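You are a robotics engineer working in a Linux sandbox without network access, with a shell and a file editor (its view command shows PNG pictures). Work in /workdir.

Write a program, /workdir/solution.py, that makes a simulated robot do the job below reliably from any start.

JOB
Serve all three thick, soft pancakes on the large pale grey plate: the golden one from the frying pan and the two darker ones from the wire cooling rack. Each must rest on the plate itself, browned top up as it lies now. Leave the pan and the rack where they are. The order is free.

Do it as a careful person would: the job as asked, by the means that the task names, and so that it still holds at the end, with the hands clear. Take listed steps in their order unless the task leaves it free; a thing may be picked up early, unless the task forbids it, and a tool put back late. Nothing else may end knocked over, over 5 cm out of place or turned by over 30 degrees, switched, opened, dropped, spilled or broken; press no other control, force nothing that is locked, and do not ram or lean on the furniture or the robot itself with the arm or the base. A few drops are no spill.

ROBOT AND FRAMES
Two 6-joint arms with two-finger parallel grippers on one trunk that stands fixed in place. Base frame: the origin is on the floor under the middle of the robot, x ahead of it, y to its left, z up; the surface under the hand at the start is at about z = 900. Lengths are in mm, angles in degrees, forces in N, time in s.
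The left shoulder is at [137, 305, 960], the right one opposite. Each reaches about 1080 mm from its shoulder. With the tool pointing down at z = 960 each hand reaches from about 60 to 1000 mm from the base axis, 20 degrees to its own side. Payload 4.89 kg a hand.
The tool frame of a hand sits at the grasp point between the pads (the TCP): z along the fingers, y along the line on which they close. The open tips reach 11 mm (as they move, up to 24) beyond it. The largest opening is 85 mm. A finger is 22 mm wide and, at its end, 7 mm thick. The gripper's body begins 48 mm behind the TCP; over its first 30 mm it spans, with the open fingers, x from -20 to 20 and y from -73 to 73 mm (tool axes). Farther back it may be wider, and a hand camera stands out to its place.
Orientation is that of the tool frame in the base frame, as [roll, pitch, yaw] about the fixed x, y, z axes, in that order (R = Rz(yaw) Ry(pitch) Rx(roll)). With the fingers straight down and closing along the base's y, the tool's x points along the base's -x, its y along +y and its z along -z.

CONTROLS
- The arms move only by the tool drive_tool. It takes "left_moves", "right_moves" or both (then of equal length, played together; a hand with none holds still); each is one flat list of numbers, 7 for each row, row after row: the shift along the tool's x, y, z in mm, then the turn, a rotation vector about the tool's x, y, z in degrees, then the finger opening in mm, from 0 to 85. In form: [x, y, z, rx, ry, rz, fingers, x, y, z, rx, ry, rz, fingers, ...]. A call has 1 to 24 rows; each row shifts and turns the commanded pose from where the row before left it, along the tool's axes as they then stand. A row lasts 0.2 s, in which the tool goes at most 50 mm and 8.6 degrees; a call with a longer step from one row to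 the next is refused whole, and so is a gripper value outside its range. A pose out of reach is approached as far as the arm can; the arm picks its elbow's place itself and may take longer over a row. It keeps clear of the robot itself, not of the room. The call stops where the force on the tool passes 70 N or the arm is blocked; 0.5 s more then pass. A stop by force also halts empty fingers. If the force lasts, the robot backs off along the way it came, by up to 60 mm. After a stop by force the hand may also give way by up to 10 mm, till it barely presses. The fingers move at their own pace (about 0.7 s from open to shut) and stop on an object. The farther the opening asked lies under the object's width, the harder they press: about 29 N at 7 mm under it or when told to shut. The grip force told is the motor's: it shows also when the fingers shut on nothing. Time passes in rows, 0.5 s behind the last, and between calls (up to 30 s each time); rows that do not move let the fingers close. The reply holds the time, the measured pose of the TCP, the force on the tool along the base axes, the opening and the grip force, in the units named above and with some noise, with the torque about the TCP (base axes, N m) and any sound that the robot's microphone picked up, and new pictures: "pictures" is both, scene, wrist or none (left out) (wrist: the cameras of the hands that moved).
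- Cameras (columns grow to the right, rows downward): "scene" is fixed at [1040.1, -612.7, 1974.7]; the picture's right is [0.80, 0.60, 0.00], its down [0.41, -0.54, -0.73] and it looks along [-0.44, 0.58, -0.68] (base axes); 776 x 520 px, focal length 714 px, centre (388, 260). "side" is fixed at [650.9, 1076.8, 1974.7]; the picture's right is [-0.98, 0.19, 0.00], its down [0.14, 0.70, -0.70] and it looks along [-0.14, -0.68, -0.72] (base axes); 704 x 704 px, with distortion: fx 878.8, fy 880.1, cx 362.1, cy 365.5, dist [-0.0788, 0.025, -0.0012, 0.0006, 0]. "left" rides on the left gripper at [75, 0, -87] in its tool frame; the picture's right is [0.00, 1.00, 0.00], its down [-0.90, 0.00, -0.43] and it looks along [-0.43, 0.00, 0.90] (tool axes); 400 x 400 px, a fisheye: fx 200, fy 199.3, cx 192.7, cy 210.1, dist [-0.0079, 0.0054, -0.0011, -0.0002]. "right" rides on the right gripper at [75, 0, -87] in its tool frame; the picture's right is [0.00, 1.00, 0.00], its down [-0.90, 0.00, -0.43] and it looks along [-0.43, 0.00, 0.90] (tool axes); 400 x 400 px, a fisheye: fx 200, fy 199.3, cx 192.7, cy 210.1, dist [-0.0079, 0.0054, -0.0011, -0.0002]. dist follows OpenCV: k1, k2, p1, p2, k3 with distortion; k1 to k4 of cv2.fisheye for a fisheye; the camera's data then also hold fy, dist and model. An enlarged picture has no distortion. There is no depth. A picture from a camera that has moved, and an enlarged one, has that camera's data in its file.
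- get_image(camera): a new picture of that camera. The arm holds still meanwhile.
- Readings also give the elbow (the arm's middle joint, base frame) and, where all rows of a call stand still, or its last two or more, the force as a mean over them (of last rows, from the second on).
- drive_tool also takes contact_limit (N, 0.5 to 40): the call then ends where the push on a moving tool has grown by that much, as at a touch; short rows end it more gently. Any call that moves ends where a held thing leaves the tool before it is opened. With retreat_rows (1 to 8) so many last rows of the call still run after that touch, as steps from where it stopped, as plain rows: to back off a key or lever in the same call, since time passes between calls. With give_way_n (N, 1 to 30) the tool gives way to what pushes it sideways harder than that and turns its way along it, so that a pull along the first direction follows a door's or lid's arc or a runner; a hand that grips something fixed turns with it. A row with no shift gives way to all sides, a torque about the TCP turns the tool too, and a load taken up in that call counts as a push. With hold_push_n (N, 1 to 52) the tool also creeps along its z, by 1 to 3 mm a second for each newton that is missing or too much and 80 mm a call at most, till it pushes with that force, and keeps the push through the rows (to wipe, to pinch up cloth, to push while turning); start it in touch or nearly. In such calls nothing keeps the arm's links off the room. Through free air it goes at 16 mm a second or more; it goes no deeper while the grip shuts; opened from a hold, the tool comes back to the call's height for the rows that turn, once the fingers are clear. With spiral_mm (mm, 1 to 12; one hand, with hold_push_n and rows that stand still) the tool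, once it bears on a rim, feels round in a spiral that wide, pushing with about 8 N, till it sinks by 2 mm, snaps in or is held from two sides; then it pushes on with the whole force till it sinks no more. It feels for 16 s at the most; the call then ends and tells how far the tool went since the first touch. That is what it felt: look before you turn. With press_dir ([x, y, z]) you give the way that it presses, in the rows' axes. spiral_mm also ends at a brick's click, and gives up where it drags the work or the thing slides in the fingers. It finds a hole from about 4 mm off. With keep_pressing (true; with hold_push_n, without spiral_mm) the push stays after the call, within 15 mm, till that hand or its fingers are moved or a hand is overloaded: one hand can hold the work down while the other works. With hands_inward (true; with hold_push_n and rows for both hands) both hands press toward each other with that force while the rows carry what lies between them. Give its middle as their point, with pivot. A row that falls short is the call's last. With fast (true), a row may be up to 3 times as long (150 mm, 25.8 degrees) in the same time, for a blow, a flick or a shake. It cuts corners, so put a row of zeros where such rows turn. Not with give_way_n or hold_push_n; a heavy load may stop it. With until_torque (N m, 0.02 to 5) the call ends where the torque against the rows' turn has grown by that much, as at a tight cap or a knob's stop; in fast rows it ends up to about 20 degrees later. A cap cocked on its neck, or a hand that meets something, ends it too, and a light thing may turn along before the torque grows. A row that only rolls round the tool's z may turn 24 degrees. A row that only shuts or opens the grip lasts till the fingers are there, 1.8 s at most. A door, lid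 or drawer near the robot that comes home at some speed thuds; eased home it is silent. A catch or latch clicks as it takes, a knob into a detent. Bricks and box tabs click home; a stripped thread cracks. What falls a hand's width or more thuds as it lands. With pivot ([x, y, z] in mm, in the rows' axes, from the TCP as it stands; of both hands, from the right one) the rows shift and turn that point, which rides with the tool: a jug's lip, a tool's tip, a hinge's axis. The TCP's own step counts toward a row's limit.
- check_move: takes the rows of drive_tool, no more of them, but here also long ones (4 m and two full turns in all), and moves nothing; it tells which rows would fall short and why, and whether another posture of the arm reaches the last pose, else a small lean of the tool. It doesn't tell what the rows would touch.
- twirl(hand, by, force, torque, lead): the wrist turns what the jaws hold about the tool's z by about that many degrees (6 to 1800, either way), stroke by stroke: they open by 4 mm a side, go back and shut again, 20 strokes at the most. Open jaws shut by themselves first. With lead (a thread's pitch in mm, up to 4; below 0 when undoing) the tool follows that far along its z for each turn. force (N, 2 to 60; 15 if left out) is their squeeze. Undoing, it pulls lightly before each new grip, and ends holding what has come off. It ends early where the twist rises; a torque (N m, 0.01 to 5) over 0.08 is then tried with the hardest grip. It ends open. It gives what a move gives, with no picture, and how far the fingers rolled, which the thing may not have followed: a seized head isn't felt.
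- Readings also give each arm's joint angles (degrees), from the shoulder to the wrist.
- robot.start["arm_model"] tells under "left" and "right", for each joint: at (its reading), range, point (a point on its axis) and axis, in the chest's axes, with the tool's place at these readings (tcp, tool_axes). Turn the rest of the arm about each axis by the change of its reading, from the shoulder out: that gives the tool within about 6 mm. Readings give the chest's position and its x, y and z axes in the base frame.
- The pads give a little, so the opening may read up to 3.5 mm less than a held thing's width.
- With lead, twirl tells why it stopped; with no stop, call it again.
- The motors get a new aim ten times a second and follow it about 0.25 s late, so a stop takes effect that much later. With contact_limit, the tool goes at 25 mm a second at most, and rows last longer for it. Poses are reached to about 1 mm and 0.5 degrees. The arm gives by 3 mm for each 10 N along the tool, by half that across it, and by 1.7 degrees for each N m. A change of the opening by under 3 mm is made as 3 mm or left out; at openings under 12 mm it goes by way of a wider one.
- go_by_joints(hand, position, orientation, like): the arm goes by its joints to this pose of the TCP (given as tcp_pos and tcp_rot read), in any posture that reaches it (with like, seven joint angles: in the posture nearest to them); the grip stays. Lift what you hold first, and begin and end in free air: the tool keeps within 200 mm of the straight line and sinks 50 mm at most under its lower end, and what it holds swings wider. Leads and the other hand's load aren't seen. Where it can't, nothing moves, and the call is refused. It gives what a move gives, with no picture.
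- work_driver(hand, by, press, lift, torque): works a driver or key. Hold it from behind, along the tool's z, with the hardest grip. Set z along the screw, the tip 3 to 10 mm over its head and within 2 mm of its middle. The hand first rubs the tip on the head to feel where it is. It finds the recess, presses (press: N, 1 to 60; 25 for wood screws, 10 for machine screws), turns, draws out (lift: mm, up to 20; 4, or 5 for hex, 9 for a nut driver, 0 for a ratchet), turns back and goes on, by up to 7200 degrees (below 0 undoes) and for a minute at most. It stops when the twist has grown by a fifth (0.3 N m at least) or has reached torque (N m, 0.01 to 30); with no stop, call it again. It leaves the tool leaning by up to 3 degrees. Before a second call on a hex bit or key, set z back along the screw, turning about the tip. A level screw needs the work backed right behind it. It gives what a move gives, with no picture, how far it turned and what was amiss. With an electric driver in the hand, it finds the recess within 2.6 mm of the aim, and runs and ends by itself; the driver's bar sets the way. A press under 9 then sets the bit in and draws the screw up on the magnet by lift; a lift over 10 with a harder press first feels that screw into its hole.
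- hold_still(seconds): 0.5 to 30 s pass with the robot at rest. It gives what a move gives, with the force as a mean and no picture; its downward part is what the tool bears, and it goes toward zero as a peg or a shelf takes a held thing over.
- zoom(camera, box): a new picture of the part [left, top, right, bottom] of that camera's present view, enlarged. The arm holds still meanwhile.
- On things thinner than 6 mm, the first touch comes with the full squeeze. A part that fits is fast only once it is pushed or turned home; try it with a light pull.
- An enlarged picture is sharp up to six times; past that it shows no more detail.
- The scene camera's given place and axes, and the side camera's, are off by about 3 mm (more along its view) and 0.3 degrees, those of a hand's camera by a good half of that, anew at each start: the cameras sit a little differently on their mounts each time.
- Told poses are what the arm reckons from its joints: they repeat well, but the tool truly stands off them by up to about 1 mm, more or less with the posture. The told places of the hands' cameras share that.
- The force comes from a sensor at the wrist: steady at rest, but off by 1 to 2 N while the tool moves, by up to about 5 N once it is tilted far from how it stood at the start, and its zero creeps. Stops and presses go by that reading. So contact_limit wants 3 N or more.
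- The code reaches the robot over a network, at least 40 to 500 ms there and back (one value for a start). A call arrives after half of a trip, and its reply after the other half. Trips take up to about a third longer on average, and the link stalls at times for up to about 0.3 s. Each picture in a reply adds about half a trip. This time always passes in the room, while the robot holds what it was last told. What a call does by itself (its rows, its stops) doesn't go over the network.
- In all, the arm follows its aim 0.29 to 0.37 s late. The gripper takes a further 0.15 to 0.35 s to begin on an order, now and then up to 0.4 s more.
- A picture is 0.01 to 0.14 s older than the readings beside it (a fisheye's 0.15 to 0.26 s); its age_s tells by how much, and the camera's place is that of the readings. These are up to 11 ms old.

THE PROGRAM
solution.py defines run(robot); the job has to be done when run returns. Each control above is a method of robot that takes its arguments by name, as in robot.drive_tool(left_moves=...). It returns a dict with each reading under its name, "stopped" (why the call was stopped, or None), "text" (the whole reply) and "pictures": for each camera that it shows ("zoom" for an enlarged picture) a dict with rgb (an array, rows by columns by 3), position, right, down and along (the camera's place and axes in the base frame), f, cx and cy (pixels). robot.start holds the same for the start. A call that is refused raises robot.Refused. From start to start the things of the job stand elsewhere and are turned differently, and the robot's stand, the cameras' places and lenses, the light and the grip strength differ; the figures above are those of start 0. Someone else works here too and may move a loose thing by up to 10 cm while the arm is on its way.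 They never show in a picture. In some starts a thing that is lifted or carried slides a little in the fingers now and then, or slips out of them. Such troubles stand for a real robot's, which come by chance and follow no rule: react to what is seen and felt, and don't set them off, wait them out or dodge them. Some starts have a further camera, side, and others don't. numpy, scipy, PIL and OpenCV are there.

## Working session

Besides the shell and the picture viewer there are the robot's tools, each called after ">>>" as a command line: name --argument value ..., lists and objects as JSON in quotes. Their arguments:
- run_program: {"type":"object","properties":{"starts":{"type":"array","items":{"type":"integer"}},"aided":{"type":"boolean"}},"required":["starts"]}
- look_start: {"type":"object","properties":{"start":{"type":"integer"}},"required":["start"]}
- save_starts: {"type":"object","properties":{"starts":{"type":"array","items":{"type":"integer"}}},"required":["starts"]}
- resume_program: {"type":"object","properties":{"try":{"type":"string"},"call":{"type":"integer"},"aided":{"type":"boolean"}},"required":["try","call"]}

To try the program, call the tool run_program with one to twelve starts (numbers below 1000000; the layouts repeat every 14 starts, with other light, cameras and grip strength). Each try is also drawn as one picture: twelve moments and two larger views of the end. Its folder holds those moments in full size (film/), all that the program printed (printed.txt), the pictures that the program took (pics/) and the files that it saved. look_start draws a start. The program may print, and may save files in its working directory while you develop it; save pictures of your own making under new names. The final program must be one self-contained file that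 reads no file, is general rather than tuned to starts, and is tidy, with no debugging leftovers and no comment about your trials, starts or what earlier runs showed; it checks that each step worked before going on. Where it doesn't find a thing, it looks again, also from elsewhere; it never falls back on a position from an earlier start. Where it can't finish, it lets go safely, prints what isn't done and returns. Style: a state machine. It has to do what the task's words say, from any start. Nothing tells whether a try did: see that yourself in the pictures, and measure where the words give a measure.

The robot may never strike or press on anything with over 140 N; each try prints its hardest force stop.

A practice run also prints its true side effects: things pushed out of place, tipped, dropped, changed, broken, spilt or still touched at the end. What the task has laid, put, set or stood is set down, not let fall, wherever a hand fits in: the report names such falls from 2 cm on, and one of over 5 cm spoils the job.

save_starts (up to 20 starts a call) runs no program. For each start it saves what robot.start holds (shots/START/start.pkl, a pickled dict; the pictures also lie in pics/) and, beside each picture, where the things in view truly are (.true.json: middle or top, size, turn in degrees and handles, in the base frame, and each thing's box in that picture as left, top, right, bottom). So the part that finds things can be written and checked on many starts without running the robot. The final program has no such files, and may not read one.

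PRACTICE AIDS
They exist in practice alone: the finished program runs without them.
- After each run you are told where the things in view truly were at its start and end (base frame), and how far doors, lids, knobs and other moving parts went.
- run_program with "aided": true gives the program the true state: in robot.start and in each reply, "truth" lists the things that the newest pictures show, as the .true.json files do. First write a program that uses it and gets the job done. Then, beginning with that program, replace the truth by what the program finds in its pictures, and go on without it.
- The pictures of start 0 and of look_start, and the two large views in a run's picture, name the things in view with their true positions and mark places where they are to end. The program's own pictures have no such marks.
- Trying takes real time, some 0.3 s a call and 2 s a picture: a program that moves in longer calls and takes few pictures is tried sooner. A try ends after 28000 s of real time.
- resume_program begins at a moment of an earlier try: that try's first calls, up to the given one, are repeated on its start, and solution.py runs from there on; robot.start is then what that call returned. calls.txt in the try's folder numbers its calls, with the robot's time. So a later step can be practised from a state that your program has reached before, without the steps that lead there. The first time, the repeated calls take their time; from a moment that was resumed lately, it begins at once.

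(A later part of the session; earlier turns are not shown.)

```bash
cd /workdir; ls runs; cat $(ls -d runs/*|tail -1)/log.txt
```

```text
002_start0
003_start0
004_start0
005_start0
006_start4
007_start4
010_start3
010_start4
== MAKE_ROOM
plate [556.2 409. ] 339 115.1
  1 t3.7 [380.0, 284.2, 1296.1] q6 0.3 Fz 0.2 w 85.3 gf 0.0  large[531, -9, 931, 951] servi[555, 412, 912, 0] golde[899, 409, 960, 977] small[530, -131, 929, 944] 
== CHECK_PLATE
  2 t6.8 [631.5, 410.0, 1059.9] q6 -12.6 Fz 0.4 w 85.3 gf 0.0  fryin[992, 393, 977, 0] 
  3 get_image left 
plate [555.3 409.5] 333 115.0
offsets [] served 0
== CHOOSE
sightings [array([536.3, -14.6]), array([ 538.4, -134.7]), array([893.1, 426.8])]
== APPROACH
  4 t10.7 [534.7, 59.7, 1059.5] q6 114.3 Fz 0.1 w 85.3 gf 0.1  cooli[530, -70, 908, 0] 
  5 get_image left 
== CALIBRATE
  6 zoom left 
  7 t17.1 [532.9, -72.5, 1059.4] q6 -41.3 Fz 0.0 w 85.3 gf 0.0  
  8 t18.5 [533.1, -84.1, 1059.8] q6 -54.7 Fz -0.1 w 85.3 gf 0.1  
  9 zoom left 
eye error [ 0.4 -1.2  0. ]
== MEASURE
  10 zoom left 
  11 t21.9 [531.7, -10.2, 1044.5] q6 -8.7 Fz 0.4 w 85.3 gf 0.1  
  12 zoom left 
top_z 947.3 gap 0.7
pick [531.2 -10.3] 51.0 87.9
== STRADDLE
  13 t24.3 [530.2, -9.5, 972.3] q6 -8.5 Fz 0.8 w 85.3 gf 0.1  
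  14 t27.3 [530.9, -10.4, 932.5] q6 -8.5 Fz 0.6 w 85.3 gf 0.2  
  15 t29.1 [530.8, -10.2, 926.8] q6 -8.7 Fz 2.0 w 85.3 gf 0.1  large[531, -9, 931, 950] stopped in row 5 (left hand): the force on the tool changed by as much as was asked; the commanded pose now li
  16 t30.4 [530.8, -10.1, 926.6] q6 -8.6 Fz 1.8 w 85.3 gf 0.2  stopped in row 3 (left hand): the force on the tool changed by as much as was asked; the commanded pose now li
floor 915.6 expected 911.3
== GRIP
  17 t32.9 [531.0, -10.5, 929.7] q6 -8.6 Fz 0.9 w 79.6 gf 1.0  
  18 t34.0 [531.2, -10.5, 932.9] q6 -8.6 Fz 0.3 w 71.6 gf 1.0  large[531, -9, 932, 951] 
  19 t35.7 [531.1, -10.4, 934.0] q6 -8.6 Fz 0.6 w 65.9 gf 1.8  
  20 t37.5 [530.9, -10.2, 955.9] q6 -8.6 Fz -0.7 w 65.9 gf 1.4  large[531, -9, 949, 971] 
== CARRY
  21 t38.5 [531.0, -10.1, 963.7] q6 -8.6 Fz -0.8 w 65.9 gf 0.9  large[531, -9, 956, 978] 
  22 t44.1 [527.4, 457.4, 964.1] q6 98.8 Fz -0.5 w 65.9 gf 1.0  large[527, 456, 955, 978] 
== AIM
  23 get_image left 
plate [556.  411.2] 216 113.8
aim offsets [array([-39.5,  67.4])]
== SET_DOWN
  24 t45.5 [528.5, 459.5, 963.8] q6 98.5 Fz -0.2 w 65.9 gf 1.1  large[528, 458, 955, 978] 
  25 t47.7 [527.1, 459.6, 930.1] q6 98.4 Fz 0.6 w 65.9 gf 1.3  large[527, 458, 925, 947] 
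  26 t49.1 [527.2, 459.6, 930.1] q6 98.4 Fz 0.6 w 85.0 gf 0.0  large[527, 458, 924, 945] 
  27 t51.9 [528.2, 460.3, 1059.5] q6 98.6 Fz 0.1 w 85.3 gf 0.0  large[527, 457, 923, 945] 
== CHECK_PLATE
  28 t52.9 [517.5, 475.0, 1060.2] q6 96.1 Fz 0.0 w 85.3 gf 0.2  
  29 get_image left 
plate [555.5 410.9] 285 114.9
offsets [array([-25.7,  45.4])] served 1
== CHOOSE
sightings [array([ 538.4, -134.7]), array([893.1, 426.8])]
== APPROACH
  30 t57.0 [536.5, -60.7, 1059.4] q6 124.0 Fz 0.1 w 85.3 gf 0.1  
  31 get_image left 
  32 t58.3 [530.5, -55.0, 1059.7] q6 123.9 Fz 0.1 w 85.0 gf 0.0  
  33 get_image left 
== MEASURE
  34 zoom left 
  35 t64.1 [530.4, -130.0, 1045.0] q6 -9.5 Fz 0.4 w 85.3 gf 0.1  
  36 zoom left 
top_z 943.2 gap 0.5
pick [ 530.7 -130.1] 42.0 78.3
== STRADDLE
  37 t66.5 [530.4, -130.0, 967.9] q6 -9.5 Fz 1.1 w 85.0 gf 0.0  
  38 t69.3 [530.1, -130.1, 927.6] q6 -9.4 Fz 1.1 w 85.0 gf 0.1  
  39 t70.8 [530.5, -130.1, 926.8] q6 -9.4 Fz 1.9 w 85.3 gf 0.3  stopped in row 4 (left hand): the force on the tool changed by as much as was asked; the commanded pose now li
floor 915.8 expected 907.2
== GRIP
  40 t72.4 [530.4, -130.0, 930.9] q6 -9.3 Fz 0.5 w 76.0 gf 0.7  
  41 t74.0 [530.4, -129.8, 934.3] q6 -9.3 Fz 0.7 w 66.2 gf 1.0  
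  42 t75.6 [530.3, -129.7, 936.3] q6 -9.3 Fz 0.5 w 58.7 gf 1.5  small[530, -131, 930, 945] 
  43 t77.4 [530.0, -130.3, 958.0] q6 -9.3 Fz -0.7 w 58.7 gf 0.8  small[530, -131, 948, 964] 
== CARRY
  44 t79.0 [530.2, -130.3, 982.8] q6 -9.4 Fz -0.7 w 58.7 gf 0.9  small[530, -131, 971, 988] 
  45 t83.8 [528.3, 362.4, 982.4] q6 -129.6 Fz 0.1 w 58.7 gf 1.4  small[527, 363, 970, 987] 
== AIM
  46 get_image left  small[528, 362, 969, 987]
plate [555.5 410.9] 204 114.3
aim offsets [array([-25.4,  44.8])]
== SET_DOWN
  47 t87.3 [528.0, 363.1, 931.5] q6 -129.7 Fz 0.4 w 58.7 gf 1.2  small[528, 364, 922, 939] 
  48 t88.9 [528.1, 363.0, 931.5] q6 -129.6 Fz 0.8 w 85.3 gf 0.1  small[528, 364, 921, 939] 
  49 t91.7 [527.3, 362.5, 1060.8] q6 -129.3 Fz 0.1 w 85.3 gf 0.0  
== CHECK_PLATE
  50 t92.7 [519.5, 345.7, 1059.6] q6 -127.6 Fz 0.6 w 85.3 gf 0.0  
  51 get_image left 
plate [555.5 411. ] 279 114.9
offsets [array([-25.9,  45.4]), array([-25.5, -43.8])] served 2
== CHOOSE
sightings [array([893.1, 426.8])]
== APPROACH
  52 t96.2 [895.4, 351.2, 1059.9] q6 -94.6 Fz 0.7 w 85.3 gf 0.0  
  53 get_image left 
  54 t97.5 [898.4, 335.8, 1059.6] q6 -93.5 Fz 0.2 w 85.3 gf 0.2  
  55 get_image left 
== MEASURE
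  56 zoom left 
  57 t99.9 [894.2, 406.6, 1045.6] q6 -98.4 Fz 0.6 w 85.3 gf 0.1  
  58 zoom left 
top_z 976.5 gap 0.6
pick [894.4 406.3] 0.0 84.5
== STRADDLE
  59 t102.2 [894.2, 406.6, 1001.6] q6 -98.3 Fz 0.7 w 85.3 gf 0.0  
  60 t105.2 [894.2, 406.3, 962.2] q6 -98.4 Fz 1.0 w 85.3 gf 0.1  
  61 t107.3 [894.0, 405.9, 954.3] q6 -98.4 Fz 1.5 w 85.3 gf 0.2  golde[898, 408, 960, 977] stopped in row 7 (left hand): the force on the tool changed by as much as was asked; the commanded pose now li
  62 t108.6 [894.0, 405.9, 954.4] q6 -98.4 Fz 2.8 w 85.3 gf 0.7  stopped in row 3 (left hand): the force on the tool changed by as much as was asked; the commanded pose now li
floor 943.4 expected 940.5
== GRIP
  63 t110.2 [893.9, 406.2, 958.1] q6 -98.4 Fz 0.6 w 78.5 gf 0.3  golde[896, 408, 960, 977] 
  64 t111.8 [893.9, 405.9, 961.1] q6 -98.3 Fz 0.3 w 70.9 gf 0.8  
  65 t113.4 [894.0, 405.9, 962.2] q6 -98.3 Fz 0.6 w 63.4 gf 1.4  golde[896, 409, 960, 978] 
  66 t115.3 [893.8, 405.5, 984.2] q6 -98.4 Fz -0.6 w 63.4 gf 0.7  golde[896, 408, 978, 997] 
== CARRY
  67 t117.1 [894.3, 405.7, 1021.7] q6 -98.3 Fz -0.7 w 63.4 gf 1.0  golde[896, 408, 1015, 1035] 
  68 t120.9 [612.3, 411.0, 1019.8] q6 -12.9 Fz -0.2 w 63.4 gf 1.1  golde[610, 413, 1013, 1033] 
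  69 t122.7 [612.5, 410.5, 981.8] q6 -13.1 Fz 0.1 w 63.4 gf 1.8  golde[610, 412, 975, 995] 
== AIM
  70 get_image left 
plate [553.9 413.8] 159 111.9
aim offsets [array([-24.6, -46. ]), array([-25. ,  41.6])]
== SET_DOWN
  71 t124.1 [613.0, 414.8, 982.0] q6 -13.5 Fz 0.0 w 63.4 gf 1.6  golde[611, 417, 975, 995] 
  72 t127.1 [613.0, 414.7, 930.6] q6 -13.5 Fz 0.4 w 63.4 gf 1.5  golde[610, 417, 926, 946] 
  73 t128.7 [613.1, 414.9, 930.6] q6 -13.5 Fz 0.7 w 85.3 gf 0.1  golde[610, 416, 924, 945] 
  74 t131.5 [612.4, 414.4, 1059.9] q6 -13.5 Fz -0.1 w 85.3 gf 0.0  
== CHECK_PLATE
  75 t132.5 [628.9, 414.9, 1060.2] q6 -13.0 Fz 0.4 w 85.3 gf 0.0  
  76 get_image left 
plate [555.2 413.1] 228 113.5
offsets [array([-25.4, -46.3]), array([-25.3,  43.1]), array([51.3, -0.9])] served 3
== FINISH
  77 t134.5 [628.6, 414.9, 1139.7] q6 -13.1 Fz -0.2 w 85.3 gf 0.0  
```

```bash
cd /workdir && cat dev/main.py && cat dev/shim.py && cat dev/build.sh && ls runs | tail -20
```

```text
"""Serve three soft pancakes on the plate.

The left hand takes each pancake across its narrowest width with a light
squeeze, carries it low and sets it on a free third of the plate.
Lengths are in mm, angles in degrees, forces in N, all in the base frame.
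"""
from dataclasses import dataclass
from enum import Enum, auto

import cv2
import numpy as np
from scipy.spatial.transform import Rotation

# The things of the job.
COUNTER_Z = 900.0
PLATE_RADIUS = 115.5
PLATE_RIM_Z = COUNTER_Z + 24.0
PLATE_FLOOR_Z = COUNTER_Z + 6.0
HOB_Z = COUNTER_Z + 30.0
PAN_RIM_Z = COUNTER_Z + 87.0
PANCAKES = 3
PANCAKE_RADIUS = 45.0
PANCAKE_HEIGHT = 36.0
USUAL_TOP_Z = COUNTER_Z + 60.0
SERVED_TOP_Z = PLATE_FLOOR_Z + PANCAKE_HEIGHT + 2.0

# The part of the counter that is looked over, and hand places to search it from.
WORK_CENTRE = np.array([620.0, 250.0])
WORK_HALF = np.array([450.0, 600.0])
LOOKOUTS = ((560.0, 0.0), (760.0, 450.0), (520.0, 620.0), (540.0, 280.0), (740.0, 120.0))
LOOKOUT_Z = COUNTER_Z + 240.0
LOOK_Z = COUNTER_Z + 160.0
IDLE_HAND_PLACE = (330.0, -520.0, COUNTER_Z + 350.0)

# The arrangement on the plate: distances and bearings from its middle.
RING = 56.0
RING_LIMITS = (42.0, 72.0)
FIRST_CHOICE_BEARINGS = (120.0, -120.0, 0.0)

# The grip.
OPEN = 85.0
SQUEEZE = 0.75
HOLD_FORCE = 0.45
DENT_FORCE = 4.5
TOUCH_FORCE = 3.5
SAG = 6.0


# ---------------------------------------------------------------- geometry

def unit(degrees):
    a = np.radians(degrees)
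    return np.stack([np.cos(a), np.sin(a)], -1)


def bearing(v):
    return float(np.degrees(np.arctan2(v[1], v[0])))


def distance(a, b):
    return float(np.hypot(a[0] - b[0], a[1] - b[1]))


def wrap(degrees, about=0.0):
    return (degrees - about + 180.0) % 360.0 - 180.0 + about


def project(picture, points):
    """Pixel places of base-frame points, for any of the camera models."""
    d = np.asarray(points, float) - picture["position"]
    x, y, z = d @ picture["right"], d @ picture["down"], d @ picture["along"]
    if picture.get("model") == "fisheye":
        r = np.maximum(np.hypot(x, y), 1e-9)
        t = np.minimum(np.arctan2(r, z), 1.6)
        k1, k2, k3, k4 = picture["dist"]
        t = t * (1 + k1 * t**2 + k2 * t**4 + k3 * t**6 + k4 * t**8)
        a, b = x * t / r, y * t / r
    else:
        z = np.maximum(z, 1.0)
        a, b = x / z, y / z
        if "dist" in picture:
            k1, k2, p1, p2, k3 = picture["dist"]
            r2 = np.minimum(a * a + b * b, 1.0)
            gain = 1 + k1 * r2 + k2 * r2**2 + k3 * r2**3
            a, b = (a * gain + 2 * p1 * a * b + p2 * (r2 + 2 * a * a),
                    b * gain + p1 * (r2 + 2 * b * b) + 2 * p2 * a * b)
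    return np.stack([picture["f"] * a + picture["cx"],
                     picture.get("fy", picture["f"]) * b + picture["cy"]], -1)


class PlanView:
    """A picture redrawn on the level plane at height z; columns run along x, rows along y."""

    def __init__(self, picture, centre, half, z, step):
        self.origin, self.step = np.asarray(centre[:2], float) - half, step
        nx, ny = (np.ones(2) * 2 * half / step).astype(int) + 1
        xy = self.to_base(np.stack(np.meshgrid(np.arange(nx), np.arange(ny)), -1))
        pixels = project(picture, np.dstack([xy, np.full((ny, nx), z)])) - 0.5
        pixels = np.clip(pixels, -10, 1e4).astype(np.float32)
        self.rgb = cv2.remap(np.ascontiguousarray(picture["rgb"]), pixels, None, cv2.INTER_LINEAR)

    def to_base(self, cells):
        return self.origin + self.step * np.asarray(cells, float)

    def to_cells(self, xy):
        return (np.asarray(xy, float) - self.origin) / self.step

    def colours(self):
        """The red, green and blue planes, with the grain smoothed away."""
        return cv2.split(cv2.GaussianBlur(self.rgb.astype(np.float32), (0, 0), 0.8))


def sample(plane, cells):
    return cv2.remap(plane, np.float32(cells)[None], None, cv2.INTER_LINEAR)[0]


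# ------------------------------------------------------------------ vision

@dataclass(eq=False)
class Top:
    """A pancake's browned top as a camera at `eye` sees it on the plane at height z."""
    xy: np.ndarray
    z: float
    edge: np.ndarray
    eye: np.ndarray

    def scale(self, z):
        return (self.eye[2] - z) / (self.eye[2] - self.z)

    def at(self, z):
        """Where it lies if it is at height z instead."""
        return self.eye[:2] + (self.xy - self.eye[:2]) * self.scale(z)


def find_tops(picture, centre=WORK_CENTRE, half=WORK_HALF, z=USUAL_TOP_Z, step=2.0):
    """Round, browned patches of a pancake's size with a paler edge; the nearest to `centre` first."""
    view = PlanView(picture, centre, half, z, step)
    red, green, blue = view.colours()
    browning = (red - 0.8 * green - 0.2 * blue) / (red + 10) * np.clip(red / 30 - 0.8, 0, 1)
    found = []
    for level in np.arange(0.10, 0.46, 0.025):
        mask = (browning > level).astype(np.uint8)
        for contour in cv2.findContours(mask, cv2.RETR_LIST, cv2.CHAIN_APPROX_NONE)[0]:
            if not 140 < len(contour) * step < 500:
                continue
            m = cv2.moments(cv2.convexHull(contour))
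            diameter = 2 * step * np.sqrt(m["m00"] / np.pi)
            if not 56 < diameter < 102 or cv2.contourArea(contour) < 0.93 * m["m00"]:
                continue
            short, long = np.linalg.eigvalsh([[m["mu20"], m["mu11"]], [m["mu11"], m["mu02"]]])
            middle = np.array([m["m10"], m["m01"]]) / m["m00"]
            spokes = contour[:, 0] - middle
            inner, outer = (sample(browning, middle + k * spokes) for k in (0.92, 1.08))
            contrast = np.percentile(inner - outer, 25)
            if short > 0.55 * long and contrast > 0.25 * np.median(inner):
                top = Top(view.to_base(middle), z, view.to_base(contour[:, 0]), picture["position"])
                found.append((contrast, top))
    tops = []
    for _, top in sorted(found, key=lambda f: -f[0]):
        if all(distance(top.xy, other.xy) > 40 for other in tops):
            tops.append(top)
    return sorted(tops, key=lambda top: distance(top.xy, centre))


def top_height(first, second):
    """The height at which two sightings of a top agree best, and their gap there."""
    gap = first.at(first.z) - second.at(first.z)
    rate = first.at(first.z + 1) - second.at(first.z + 1) - gap
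    rise = -float(gap @ rate) / max(float(rate @ rate), 1e-6)
    return first.z + rise, float(np.linalg.norm(gap + rise * rate))


def find_outline(picture, top, top_z):
    """The whole pancake's outline, pale sides included, in a picture from straight above."""
    z, step = top_z - 15.0, 0.25
    view = PlanView(picture, top.at(z), 70.0, z, step)
    red, _, blue = view.colours()
    edge = view.to_cells(top.at(z) + (top.edge - top.xy) * top.scale(z))
    outside = np.ones(red.shape, np.uint8)
    cv2.fillConvexPoly(outside, cv2.convexHull(np.int32(np.round(edge))), 0)
    away = cv2.distanceTransform(outside, cv2.DIST_L2, 5) * step
    ground = np.percentile(red[(away > 14) & (away < 20)], 75)
    side = np.percentile(red[(away > 0.5) & (away < 2.5)], 85)
    pale = red > max((ground + side) / 2, ground + 15)
    yellow = (red - blue > 0.25 * red) & (red > 0.4 * side)
    body = ((away < 0.5) | ((pale | yellow) & (away < 13))).astype(np.uint8)
    disc = cv2.getStructuringElement(cv2.MORPH_ELLIPSE, (81, 81))
    body = cv2.morphologyEx(body, cv2.MORPH_OPEN, disc)
    contours = cv2.findContours(body, cv2.RETR_EXTERNAL, cv2.CHAIN_APPROX_NONE)[0]
    return view.to_base(max(contours, key=cv2.contourArea)[:, 0])


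def find_plate(picture, centre=WORK_CENTRE, half=WORK_HALF):
    """The middle of a circle of the plate's size with a smooth, pale band inside it, or None."""
    step = 1.5
    view = PlanView(picture, centre, half, PLATE_RIM_Z, step)
    light = np.min(view.colours(), 0)
    gx, gy = cv2.Sobel(light, cv2.CV_32F, 1, 0), cv2.Sobel(light, cv2.CV_32F, 0, 1)
    smooth = cv2.blur(np.hypot(gx, gy), (3, 3)) < 0.18 * light
    glazed = np.float32(smooth & (light > 0.5 * np.percentile(light, 99)))

    rows, cols = np.nonzero(cv2.Canny(np.int16(gx), np.int16(gy), 16, 32, L2gradient=True))
    normals = np.stack([gx[rows, cols], gy[rows, cols]], 1)
    normals /= np.linalg.norm(normals, axis=1, keepdims=True)
    normals = np.vstack([normals, -normals])
    points = np.tile(np.stack([cols, rows], 1), (2, 1)).astype(float)
    inner = np.clip(np.round(points + normals * 10 / step), 0, np.array(light.shape[::-1]) - 1)
    keep = glazed[inner[:, 1].astype(int), inner[:, 0].astype(int)] > 0
    points, normals = points[keep], normals[keep]

    radius = PLATE_RADIUS / step
    bins = [np.arange(n + 1) - 0.5 for n in light.shape[::-1]]
    votes = cv2.GaussianBlur(np.histogram2d(*(points + radius * normals).T, bins)[0], (0, 0), 3)
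    middle = np.array(np.unravel_index(votes.argmax(), votes.shape), float)
    for slack in (7.0, 4.0, 2.5, 2.0):
        inward = middle - points
        reach = np.linalg.norm(inward, axis=1)
        facing = (inward * normals).sum(1) > 0.95 * reach
        rim = points[facing & (abs(reach - radius) < slack / step)]
        if len(rim) < 60:
            return None
        fit = np.linalg.lstsq(np.c_[2 * rim, np.ones(len(rim))], (rim**2).sum(1), rcond=None)[0]
        middle, radius = fit[:2], np.sqrt(fit[2] + fit[:2] @ fit[:2])
    arc_seen = 3 * len(np.unique(np.degrees(np.arctan2(*(rim - middle).T)) // 3))
    LOG("plate", view.to_base(middle), arc_seen, radius * step)  #DEV
    if arc_seen < 140 or abs(radius * step - PLATE_RADIUS) > 8:
        return None
    return view.to_base(middle)


# ---------------------------------------------------------------- planning

def span(outline, direction):
    """The outline's width along a direction, and the middle of its bounding box turned that way."""
    axes = unit(np.array([direction, direction + 90.0]))
    along = outline @ axes.T
    return float(np.ptp(along[:, 0])), (along.min(0) + along.max(0)) / 2 @ axes


def closing_direction(outline, neighbours, failed):
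    """The narrowest way across a pancake that leaves room for both fingers and has not failed."""
    def cost(direction):
        width, middle = span(outline, direction)
        fingers = [middle + side * (OPEN / 2 + 10) * unit(direction) for side in (-1, 1)]
        crowding = sum(max(0.0, PANCAKE_RADIUS + 16 - distance(finger, neighbour))
                       for finger in fingers for neighbour in neighbours)
        repeats = sum(abs(wrap(2 * (direction - old))) < 60 for old in failed)
        return width + crowding + 8 * repeats
    return min(np.arange(0.0, 180.0, 3.0), key=cost)


def well_placed(offsets):
    """Those offsets from the plate's middle, taken in order, that lie clear and leave room."""
    inside = [offset for offset in offsets if np.hypot(*offset) < RING_LIMITS[1]]
    gaps = [distance(a, b) for i, a in enumerate(inside) for b in inside[:i]]
    if len(inside) == PANCAKES and min(gaps) > 1.7 * PANCAKE_RADIUS:
        return inside
    placed = []
    for offset in inside:
        angles = [abs(wrap(bearing(offset) - bearing(other))) for other in placed]
        apart = all(distance(offset, other) > 1.7 * PANCAKE_RADIUS for other in placed)
        if np.hypot(*offset) > RING_LIMITS[0] and apart and all(a < 145 for a in angles):
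            placed.append(offset)
    return placed


def free_spot(served):
    """The offset from the plate's middle for the next pancake: a third of a turn from the others."""
    wish = FIRST_CHOICE_BEARINGS[min(len(served), PANCAKES - 1)]

    def cost(angle):
        spacing = sum((abs(wrap(angle - bearing(other))) - 120)**2 for other in served)
        return spacing + 0.1 * abs(wrap(angle - wish))
    way = unit(min(np.arange(-180.0, 180.0), key=cost))
    for ring in RING + np.arange(8.0):
        if all(distance(ring * way, other) > 2 * PANCAKE_RADIUS + 3 for other in served):
            break
    return ring * way


# -------------------------------------------------------------------- hand

class Stopped(Exception):
    """A move ended before its last row."""


class Hand:
    """One arm with its fingers pointing down; at yaw 0 they close along y."""

    ARM_LENGTH = 800.0
    WRIST_SIDE, WRIST_AHEAD, WRIST_UP = 133.0, 100.0, 242.0
    ROLL_LIMIT = 168.0
    ROWS_PER_CALL = 24
    TURN_PER_ROW = 7.5

    def __init__(self, robot, side):
        self.robot, self.side = robot, side
        self.reading = robot.start
        self.opening = min(OPEN, self.read("width"))
        self.shoulder = np.add(robot.start["arm_model"][side]["point"][0], robot.start["chest position"])
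        self.lens = robot.start["pictures"][side]
        self.mount = {key: self.rotation.T @ self.lens[key] for key in ("right", "down", "along")}
        self.eye = self.rotation.T @ (self.lens["position"] - self.position)
        self.eye_error = np.zeros(3)

    def read(self, name):
        return self.reading[f"{self.side}_{name}"]

    @property
    def position(self):
        return np.array(self.read("tcp_pos"), float)

    @property
    def rotation(self):
        return Rotation.from_euler("xyz", self.read("tcp_rot"), degrees=True).as_matrix()

    @property
    def yaw(self):
        joints = self.read("joint angles")
        return wrap(bearing(-self.rotation[:, 0]), joints[-1] - joints[0])

    @staticmethod
    def tip_length(opening):
        """How far the fingertips reach beyond the TCP; they swing outward as they close."""
        return float(np.sqrt(57.15**2 - (opening / 2 - 5.2)**2) - 32.3)

    def arm_plane(self, xy):
        """The arm's heading, and how far along it the tool is, with the tool at xy."""
        span_ = max(distance(xy, self.shoulder), self.WRIST_SIDE + 1)
        heading = bearing(xy[:2] - self.shoulder[:2]) + np.degrees(np.arcsin(self.WRIST_SIDE / span_))
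        return heading, np.sqrt(span_**2 - self.WRIST_SIDE**2)

    def lean(self, place):
        """The least outward lean of the tool with which the arm reaches the place."""
        ahead = self.arm_plane(place)[1]
        for lean in np.arange(0.0, 30.5, 0.5):
            cos, sin = unit(lean)
            out = ahead - self.WRIST_UP * sin - self.WRIST_AHEAD * cos
            up = place[2] - self.shoulder[2] + self.WRIST_UP * cos - self.WRIST_AHEAD * sin
            if np.hypot(out, up) < self.ARM_LENGTH:
                break
        return lean

    def can_grip_at(self, xy):
        return self.lean(np.array([*xy, USUAL_TOP_Z])) < 14 and self.arm_plane(xy)[1] > 120

    def attitude(self, place, yaw):
        axis = np.append(unit(self.arm_plane(place)[0] - 90), 0)
        lean = Rotation.from_rotvec(self.lean(place) * axis, degrees=True)
        return (lean * Rotation.from_euler("xyz", [180, 0, 180 + yaw], degrees=True)).as_matrix()

    def possible_yaw(self, xy, yaws, near):
        """Of these yaws the one closest to `near` that the wrist allows at xy, else the next best."""
        heading = self.arm_plane(xy)[0]
< truncated lines 356-522 >
...   print("All three pancakes lie side by side on the plate.")

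    # Helpers.

    def room_pictures(self):
        for name in self.room_cameras:
            yield self.robot.get_image(camera=name)["pictures"][name]

    def note_sightings(self, picture):
        for top in find_tops(picture):
            known = self.sightings + self.dismissed
            if all(distance(top.xy, place) > 65 for place in known) and self.hand.can_grip_at(top.xy):
                if self.plate is None or distance(top.xy, self.plate) > PLATE_RADIUS:
                    self.sightings.append(top.xy)

    def tops_on_plate(self, picture):
        """Offsets of the pancakes on or at the plate; those that were served before come first."""
        tops = find_tops(picture, self.plate, PLATE_RADIUS + 100, SERVED_TOP_Z, 1.0)
        offsets = [top.xy - self.plate for top in tops if distance(top.xy, self.plate) < PLATE_RADIUS + 30]
        return sorted(offsets, key=lambda o: min((distance(o, old) for old in self.served), default=0))

    def look_closely(self):
        """A close-up of the pancake to be fetched and its top in it, or None for that."""
        picture = self.hand.close_up(np.array([*self.pick.xy, self.pick.top_z]), 72.0)
        tops = find_tops(picture, self.pick.xy, 80.0, self.pick.top_z, 0.5)
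        return picture, tops[0] if tops else None

    def grip_failed(self, why):
        print(f"Trying again: {why}.")
        self.failed_grips.append((self.pick.xy, self.pick.direction))
        self.calibrated = False
        self.hand.set_fingers(OPEN)
        self.holding = False
        self.hand.move(z=LOOK_Z, step=15.0)
        return State.APPROACH

    def carry_height(self, obstacle_z):
        return obstacle_z + 10 + SAG + self.hand.tip_length(self.hand.opening)

    def hover_height(self):
        return self.carry_height(SERVED_TOP_Z + 3 if self.served else PLATE_RIM_Z + 6)

    def go_over_spot(self, z):
        """Bring the pancake over the free spot, the fingers beside it and the camera over the plate."""
        offset = free_spot(self.served)
        self.spot = self.plate + offset
        yaw = self.hand.possible_yaw(self.spot, [bearing(offset)], self.hand.yaw)
        self.hand.move(self.spot, z, yaw, step=28.0)

    def lay_down(self, xy, floor_z):
        z = floor_z + SAG + self.hand.tip_length(self.hand.opening)
        for _ in range(2):
            if not self.hand.feel_down(xy, z, 5.0) or self.hand.position[2] < z + 6:
                break
        self.hand.set_fingers(OPEN)
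        self.holding = False
        self.hand.move(z=LOOK_Z, step=18.0)

    # States.

    def make_room(self):
        pictures = self.robot.start["pictures"]
        for name in (*self.room_cameras, "left", "right"):
            if self.plate is None:
                self.plate = find_plate(pictures[name])
            self.note_sightings(pictures[name])
        Hand(self.robot, "right").travel(IDLE_HAND_PLACE[:2], IDLE_HAND_PLACE[2])
        self.hand.opening = OPEN
        return State.FIND_PLATE if self.plate is None else State.CHECK_PLATE

    def find_plate(self):
        missed_at, self.plate = self.plate, None
        for picture in self.room_pictures():
            plate = find_plate(picture)
            if plate is not None and (missed_at is None or distance(plate, missed_at) > 30):
                self.plate = plate
                return State.CHECK_PLATE
        return State.SEARCH

    def check_plate(self):
        self.hand.put_camera_over(self.plate, self.hand.yaw)
        picture = self.hand.picture()
        plate = find_plate(picture, self.plate, 260.0)
        if plate is None:
            return State.FIND_PLATE
        off_centre, self.plate = distance(plate, self.plate) > 40, plate
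        if off_centre:
            return State.CHECK_PLATE
        offsets = self.tops_on_plate(picture)
        self.served = well_placed(offsets)
        LOG("offsets", offsets, "served", len(self.served))  #DEV
        if len(self.served) == PANCAKES:
            return State.FINISH
        astray = [plate + o for o in offsets if all(o is not other for other in self.served)]
        self.sightings = astray + [s for s in self.sightings if distance(s, plate) > PLATE_RADIUS + 30]
        self.note_sightings(picture)
        return State.CHOOSE

    def choose(self):
        if len(self.sightings) + len(self.served) < PANCAKES:
            for picture in self.room_pictures():
                self.note_sightings(picture)
        if not self.sightings:
            return State.SEARCH
        # Nearest first, so that none is carried over one that waits; the hob's comes last.
        self.sightings.sort(key=lambda s: (s[0] > self.plate[0] + 220, distance(s, self.plate)))
        LOG("sightings", self.sightings)  #DEV
        self.pick = Pick(self.sightings.pop(0))
        return State.APPROACH

    def search(self):
        if not self.lookouts:
            return State.FINISH
        self.hand.travel(self.lookouts.pop(0), LOOKOUT_Z, 0.0)
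        picture = self.hand.picture()
        self.dismissed = []
        if self.plate is None:
            self.plate = find_plate(picture)
            return State.SEARCH if self.plate is None else State.CHECK_PLATE
        self.note_sightings(picture)
        return State.CHOOSE if self.sightings else State.CHECK_PLATE

    def approach(self):
        self.approaches += 1
        if self.approaches > self.MAX_APPROACHES:
            return State.FINISH
        pick = self.pick
        yaw = self.hand.possible_yaw(pick.xy, [-90, 90], self.hand.yaw)
        for _ in range(3):
            self.hand.put_camera_over(pick.xy, yaw)
            tops = find_tops(self.hand.picture(), pick.xy, 200.0, pick.top_z, 1.0)
            waiting = [top for top in tops if distance(top.xy, pick.xy) < 140 and
                       all(distance(top.xy, self.plate + o) > 35 for o in self.served)]
            if not waiting:
                yaw = -yaw
                continue
            centred, pick.xy = distance(waiting[0].xy, pick.xy) < 8, waiting[0].xy
            if centred:
                pick.neighbours = tuple(top.xy for top in tops if top is not waiting[0])
                self.sightings = [s for s in self.sightings if distance(s, pick.xy) > 55]
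                return State.MEASURE if self.calibrated else State.CALIBRATE
        self.dismissed.append(pick.xy)
        return State.CHECK_PLATE

    def calibrate(self):
        """Half a turn of the hand reverses its camera's mounting error, which shows that error."""
        _, first = self.look_closely()
        self.hand.put_camera_over(self.pick.xy, -self.hand.yaw)
        _, second = self.look_closely()
        if first is None or second is None:
            return State.APPROACH
        error = self.hand.eye_error + self.hand.rotation.T @ np.append((second.xy - first.xy) / 2, 0)
        LOG("eye error", error)  #DEV
        if np.linalg.norm(error) > 9:
            return State.APPROACH
        self.hand.eye_error, self.calibrated = error, True
        return State.MEASURE

    def measure(self):
        """The outline from straight above; the height from a second look with the fingers in place."""
        hand, pick = self.hand, self.pick
        picture, top = self.look_closely()
        if top is None or distance(top.xy, pick.xy) > 15:
            return State.APPROACH
        outline = find_outline(picture, top, pick.top_z)
        failed = [direction for place, direction in self.failed_grips if distance(place, pick.xy) < 30]
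        pick.direction = closing_direction(outline, pick.neighbours, failed[1:])
        yaws = [pick.direction - 90, pick.direction + 90]
        yaw = hand.possible_yaw(pick.xy, yaws, bearing(free_spot(self.served)))
        hand.move(span(outline, pick.direction)[1], LOOK_Z - 15, yaw)
        _, again = self.look_closely()
        if again is None:
            return State.APPROACH
        top_z, gap = top_height(top, again)
        LOG("top_z", top_z, "gap", gap)  #DEV
        if gap > 4 or not COUNTER_Z + 20 < top_z < PAN_RIM_Z + 12:
            return State.APPROACH
        pick.top_z = top_z
        pick.width, pick.xy = span(find_outline(picture, top, top_z), pick.direction)
        LOG("pick", pick.xy, pick.direction, pick.width)  #DEV
        return State.STRADDLE

    def straddle(self):
        """Lower the open fingers round the pancake until their tips feel what it lies on."""
        hand, pick = self.hand, self.pick
        tip = hand.tip_length(OPEN)
        floor_z = pick.top_z - PANCAKE_HEIGHT
        hand.move(pick.xy, pick.top_z + tip + 14, step=20.0)
        touched = hand.feel_down(pick.xy, floor_z + tip + 10, 4.0)
        for _ in range(3):
            before = hand.position[2]
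            touched = hand.feel_down(pick.xy, floor_z + tip - 14, 2.0)
            if not touched or before - hand.position[2] < 2 or hand.position[2] - tip < floor_z + 2:
                break
        pick.floor_z = hand.position[2] - tip
        LOG("floor", pick.floor_z, "expected", floor_z)  #DEV
        if not touched or pick.floor_z > floor_z + 15:
            return self.grip_failed("the fingers did not come down beside the pancake")
        return State.GRIP

    def grip(self):
        """Squeeze in steps with the tips kept just off the ground, then lift a little."""
        hand, pick = self.hand, self.pick
        self.holding = True
        for opening in np.linspace(OPEN, SQUEEZE * np.clip(pick.width, 76, 90), 4)[1:]:
            hand.set_fingers(opening, pick.floor_z + 1 + hand.tip_length(opening) - hand.position[2])
            if hand.read("finger_force") > DENT_FORCE:
                break
        hand.move(z=hand.position[2] + 22, step=8.0)
        if not hand.feels_load():
            hand.feel_down(None, hand.position[2] - 12, 4.0)
            return self.grip_failed("the pancake did not come up")
        return State.CARRY

    def carry(self):
        pick = self.pick
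        ground = PAN_RIM_Z if pick.floor_z > HOB_Z else pick.floor_z
        way = np.linspace(pick.xy, self.plate + free_spot(self.served), 40)
        if any(distance(p, n) < 2 * PANCAKE_RADIUS + 5 for p in way[1:] for n in pick.neighbours):
            ground = max(ground, pick.floor_z + PANCAKE_HEIGHT + 4)
        z = max(self.carry_height(ground), self.hover_height())
        if z > self.hand.position[2] + 3:
            self.hand.move(z=z, step=14.0)
        self.go_over_spot(z)
        if z > self.hover_height() + 15:
            self.hand.move(z=self.hover_height(), step=16.0)
        return State.AIM

    def aim(self):
        """Look at the plate past the held pancake until the hand hangs over a free spot."""
        for _ in range(5):
            if not self.hand.feels_load():
                return State.RECOVER
            picture = self.hand.picture()
            plate = find_plate(picture, self.plate, 260.0)
            seen_from_hand = plate is not None
            if not seen_from_hand:
                plates = (find_plate(p) for p in self.room_pictures())
                plate = next((p for p in plates if p is not None), None)
            if plate is None:
                break
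            self.plate = plate
            offsets = [o for o in self.tops_on_plate(picture) if np.hypot(*o) < RING_LIMITS[1] + 10]
            LOG("aim offsets", offsets)  #DEV
            if self.served and len(offsets) == len(self.served):
                self.served = offsets
            self.spot = plate + free_spot(self.served)
            if seen_from_hand and distance(self.spot, self.hand.position) < 10:
                return State.SET_DOWN
            self.go_over_spot(self.hover_height())
        return State.PUT_BACK

    def set_down(self):
        if distance(self.spot, self.hand.position) > 2:
            self.hand.move(self.spot)
        self.lay_down(self.spot, PLATE_FLOOR_Z)
        self.lookouts = list(LOOKOUTS)
        return State.CHECK_PLATE

    def recover(self):
        """After an interrupted move: go on if the pancake is still held, else look for it anew."""
        if self.holding and self.hand.feels_load():
            return State.CARRY
        self.hand.move(z=max(LOOK_Z, self.hand.position[2]), step=20.0)
        if self.holding and self.hand.sees_load():
            return State.PUT_BACK
        if self.holding:
            print("The pancake has left the fingers; looking for it.")
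        self.hand.set_fingers(OPEN)
        self.holding, self.dismissed = False, []
        return State.FIND_PLATE if self.plate is None else State.CHECK_PLATE

    def put_back(self):
        """Return the held pancake to where it was taken from."""
        z = self.carry_height(PAN_RIM_Z if self.pick.floor_z > HOB_Z else USUAL_TOP_Z)
        self.hand.move(z=z, step=14.0)
        yaw = self.hand.possible_yaw(self.pick.xy, [self.hand.yaw], self.hand.yaw)
        self.hand.move(self.pick.xy, z, yaw, step=28.0)
        self.lay_down(self.pick.xy, self.pick.floor_z)
        return State.CHECK_PLATE

    def finish(self):
        if self.holding:
            self.put_back()
        self.hand.move(z=LOOKOUT_Z)
        return State.END


def run(robot):
    Server(robot).run()


import pickle as _pk
np.set_printoptions(precision=1, suppress=True)
_log = []
def LOG(*a):
    _log.append(" ".join(f"{x:.1f}" if isinstance(x, float) else str(x) for x in a))
class _Spy:
    def __init__(s, r):
        s._r = r; s.start = r.start; s.Refused = r.Refused; s.n = 0; s.T = {}; s.pics = []
    def __getattr__(s, name):
        f = getattr(s._r, name)
        def call(**kw):
            rep = f(**kw); s.n += 1
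            t = ""
            for x in rep.get("truth") or []:
                if "pancake" in x["name"] or x["name"] in ("serving plate", "cooling rack", "frying pan"):
                    v = [int(k) for k in x["centre"]] + [int(x.get("top_z", 0))]
                    if s.T.get(x["name"]) != v: t += f" {x['name'][:5]}{v}"
                    s.T[x["name"]] = v
            if "left_tcp_pos" in rep:
                LOG(f"  {s.n} t{rep['clock']}", rep["left_tcp_pos"], "q6", rep["left_joint angles"][-1], "Fz", rep["left_ft_force"][2], "w", rep["left_width"], "gf", rep["left_finger_force"], t, (rep["stopped"] or "")[:110])
            else: LOG(f"  {s.n} {name} {kw.get('camera')}", t)
            st = [l for l in _log if l.startswith("==")][-1][3:]
            for c, p in (rep.get("pictures") or {}).items(): s.pics.append((s.n, st, c, dict(p), dict(s.T)))
            return rep
        return call
def run(robot):
    spy = _Spy(robot)
    try:
        Server(spy).run()
    finally:
        open("log.txt", "w").write("\n".join(_log) + "\n")
        _pk.dump(spy.pics, open("pics.pkl", "wb"))
cd /workdir
if [ "$1" = final ]; then grep -v '#DEV' dev/main.py > solution.py; else cat dev/main.py dev/shim.py $1 > solution.py; fi
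python -m py_compile solution.py
002_start0
003_start0
004_start0
005_start0
006_start4
007_start4
010_start3
010_start4
```

```bash
cd /workdir && sed -n 350,525p dev/main.py
```

```text
        return (lean * Rotation.from_euler("xyz", [180, 0, 180 + yaw], degrees=True)).as_matrix()

    def possible_yaw(self, xy, yaws, near):
        """Of these yaws the one closest to `near` that the wrist allows at xy, else the next best."""
        heading = self.arm_plane(xy)[0]
        yaws = wrap(np.array(yaws, float), heading)
        allowed = np.clip(yaws, heading - self.ROLL_LIMIT, heading + self.ROLL_LIMIT)
        return float(allowed[np.argmin(abs(allowed - near) + 100 * abs(allowed - yaws))])

    def drive(self, rows, **options):
        for first in range(0, len(rows), self.ROWS_PER_CALL):
            moves = [float(v) for row in rows[first:first + self.ROWS_PER_CALL] for v in row]
            self.reading = self.robot.drive_tool(**{f"{self.side}_moves": moves}, **options)
            if self.reading["stopped"]:
                raise Stopped(self.reading["stopped"])

    def rows_to(self, place, yaw, step):
        """Rows along the straight way to a pose, eased in and out when they are long."""
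        start, start_yaw = self.position, self.yaw
        turn = abs(yaw - start_yaw) + 3 * abs(self.lean(place) - self.lean(start))
        count = int(np.ceil(max(np.linalg.norm(place - start) / step, turn / self.TURN_PER_ROW, 1)))
        ramp = [1 / 3, 2 / 3] if step > 5 and count > 1 else []
        shares = np.cumsum(ramp + [1.0] * (count - len(ramp)) + ramp[::-1]) / count
        rows, position, rotation = [], start, self.rotation
        for share in shares:
            goal = start + share * (place - start)
            attitude = self.attitude(goal, start_yaw + share * (yaw - start_yaw))
            twist = Rotation.from_matrix(rotation.T @ attitude).as_rotvec(degrees=True)
            twist *= min(1.0, 8.5 / max(np.linalg.norm(twist), 1e-9))
            rows.append([*(rotation.T @ (goal - position)), *twist, self.opening])
            position, rotation = goal, rotation @ Rotation.from_rotvec(twist, degrees=True).as_matrix()
        return rows

    def move(self, xy=None, z=None, yaw=None, step=45.0, **options):
        """Go straight to a pose, at most `step` a row; what is left out stays as it is."""
        place = self.position
        if xy is not None:
            place[:2] = xy
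        if z is not None:
            place[2] = z
        self.drive(self.rows_to(place, self.yaw if yaw is None else yaw, step), **options)

    def travel(self, xy, z, yaw=None):
        """Move above everything on the counter."""
        if self.position[2] < LOOK_Z - 15:
            self.move(z=LOOK_Z, step=25.0)
        self.move(xy, z, yaw)

    def feel_down(self, xy, z, step):
        """Sink toward height z; True if something stopped the hand on the way."""
        try:
            self.move(xy, z, step=step, contact_limit=TOUCH_FORCE)
        except Stopped:
            return True
        return False

    def set_fingers(self, opening, rise=0.0):
        rows = [[0, 0, -rise, 0, 0, 0, self.opening]] if rise else []
        self.opening = opening
        self.drive(rows + [[0, 0, 0, 0, 0, 0, opening]])

    def feels_load(self):
        """Whether the fingers press on something; the faint force is read up to three times."""
        for _ in range(2):
            if self.read("finger_force") > HOLD_FORCE:
                break
            self.reading = self.robot.hold_still(seconds=0.5)
        return self.read("finger_force") > HOLD_FORCE

    def sees_load(self):
        """Whether the picture shows a pancake's colour between the fingers."""
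        grid = np.array([[x, y, 0.0] for x in range(-10, 25, 5) for y in range(-15, 20, 5)])
        picture = self.picture()
        pixels = project(picture, self.position + grid @ self.rotation.T)
        red, _, blue = sample(np.float32(picture["rgb"]), pixels).T
        return np.mean(red - blue > 0.25 * red + 5) > 0.6

    def put_camera_over(self, xy, yaw):
        yaw = self.possible_yaw(xy + self.eye[0] * unit(yaw), [yaw], yaw)
        place = np.array([*xy, LOOK_Z])
        for _ in range(4):
            place[:2] = xy - (self.attitude(place, yaw) @ self.eye)[:2]
        self.travel(place[:2], LOOK_Z, yaw)

    def corrected(self, picture):
        return {**picture, "position": picture["position"] - self.rotation @ self.eye_error}

    def picture(self):
        return self.corrected(self.robot.get_image(camera=self.side)["pictures"][self.side])

    def close_up(self, place, half):
        """An enlarged picture of what lies within `half` of the place."""
        camera = {**self.lens, "position": self.position + self.rotation @ self.eye,
                  **{key: self.rotation @ axis for key, axis in self.mount.items()}}
        ring = np.c_[half * unit(np.arange(0, 360, 30)), np.zeros(12)] + place
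        pixels = np.clip(project(camera, ring), 0, camera["rgb"].shape[1::-1])
        box = [int(v) for v in (*pixels.min(0), *pixels.max(0))]
        return self.corrected(self.robot.zoom(camera=self.side, box=box)["pictures"]["zoom"])


# ----------------------------------------------------------- state machine

class State(Enum):
    MAKE_ROOM = auto()
    FIND_PLATE = auto()
    CHECK_PLATE = auto()
    CHOOSE = auto()
    SEARCH = auto()
    APPROACH = auto()
    CALIBRATE = auto()
    MEASURE = auto()
    STRADDLE = auto()
    GRIP = auto()
    CARRY = auto()
    AIM = auto()
    SET_DOWN = auto()
    RECOVER = auto()
    PUT_BACK = auto()
    FINISH = auto()
    END = auto()


@dataclass
class Pick:
    """What is known of the pancake that is being fetched."""
    xy: np.ndarray
    neighbours: tuple = ()
    direction: float = 0.0
    width: float = OPEN
    top_z: float = USUAL_TOP_Z
    floor_z: float = COUNTER_Z


class Server:
    MAX_STEPS = 200
    MAX_APPROACHES = 16

    def __init__(self, robot):
        self.robot = robot
        self.hand = Hand(robot, "left")
        self.room_cameras = [name for name in ("scene", "side") if name in robot.start["pictures"]]
        self.plate = None
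        self.served = []        # offsets from the plate's middle
        self.sightings = []     # places where a pancake still seems to wait
        self.dismissed = []     # places where a close look showed none
        self.failed_grips = []  # (place, closing direction)
        self.lookouts = list(LOOKOUTS)
        self.pick = None
        self.spot = None
        self.holding = False
        self.calibrated = False
        self.approaches = 0

    def run(self):
        state, steps = State.MAKE_ROOM, 0
        while state is not State.END:
            steps += 1
            if steps > self.MAX_STEPS:
                state = State.FINISH
            LOG("==", state.name)  #DEV
            try:
                state = getattr(self, state.name.lower())()
            except (Stopped, self.robot.Refused) as trouble:
                print(f"{state.name} was interrupted: {trouble}")
                state = State.END if state is State.FINISH else State.RECOVER
        missing = PANCAKES - len(self.served)
        if self.plate is None:
            print("Not done: the plate was not found.")
        elif missing:
            print(f"Not done: {missing} of {PANCAKES} pancakes not seen lying on the plate.")
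        else:
            print("All three pancakes lie side by side on the plate.")

    # Helpers.

    def room_pictures(self):
```

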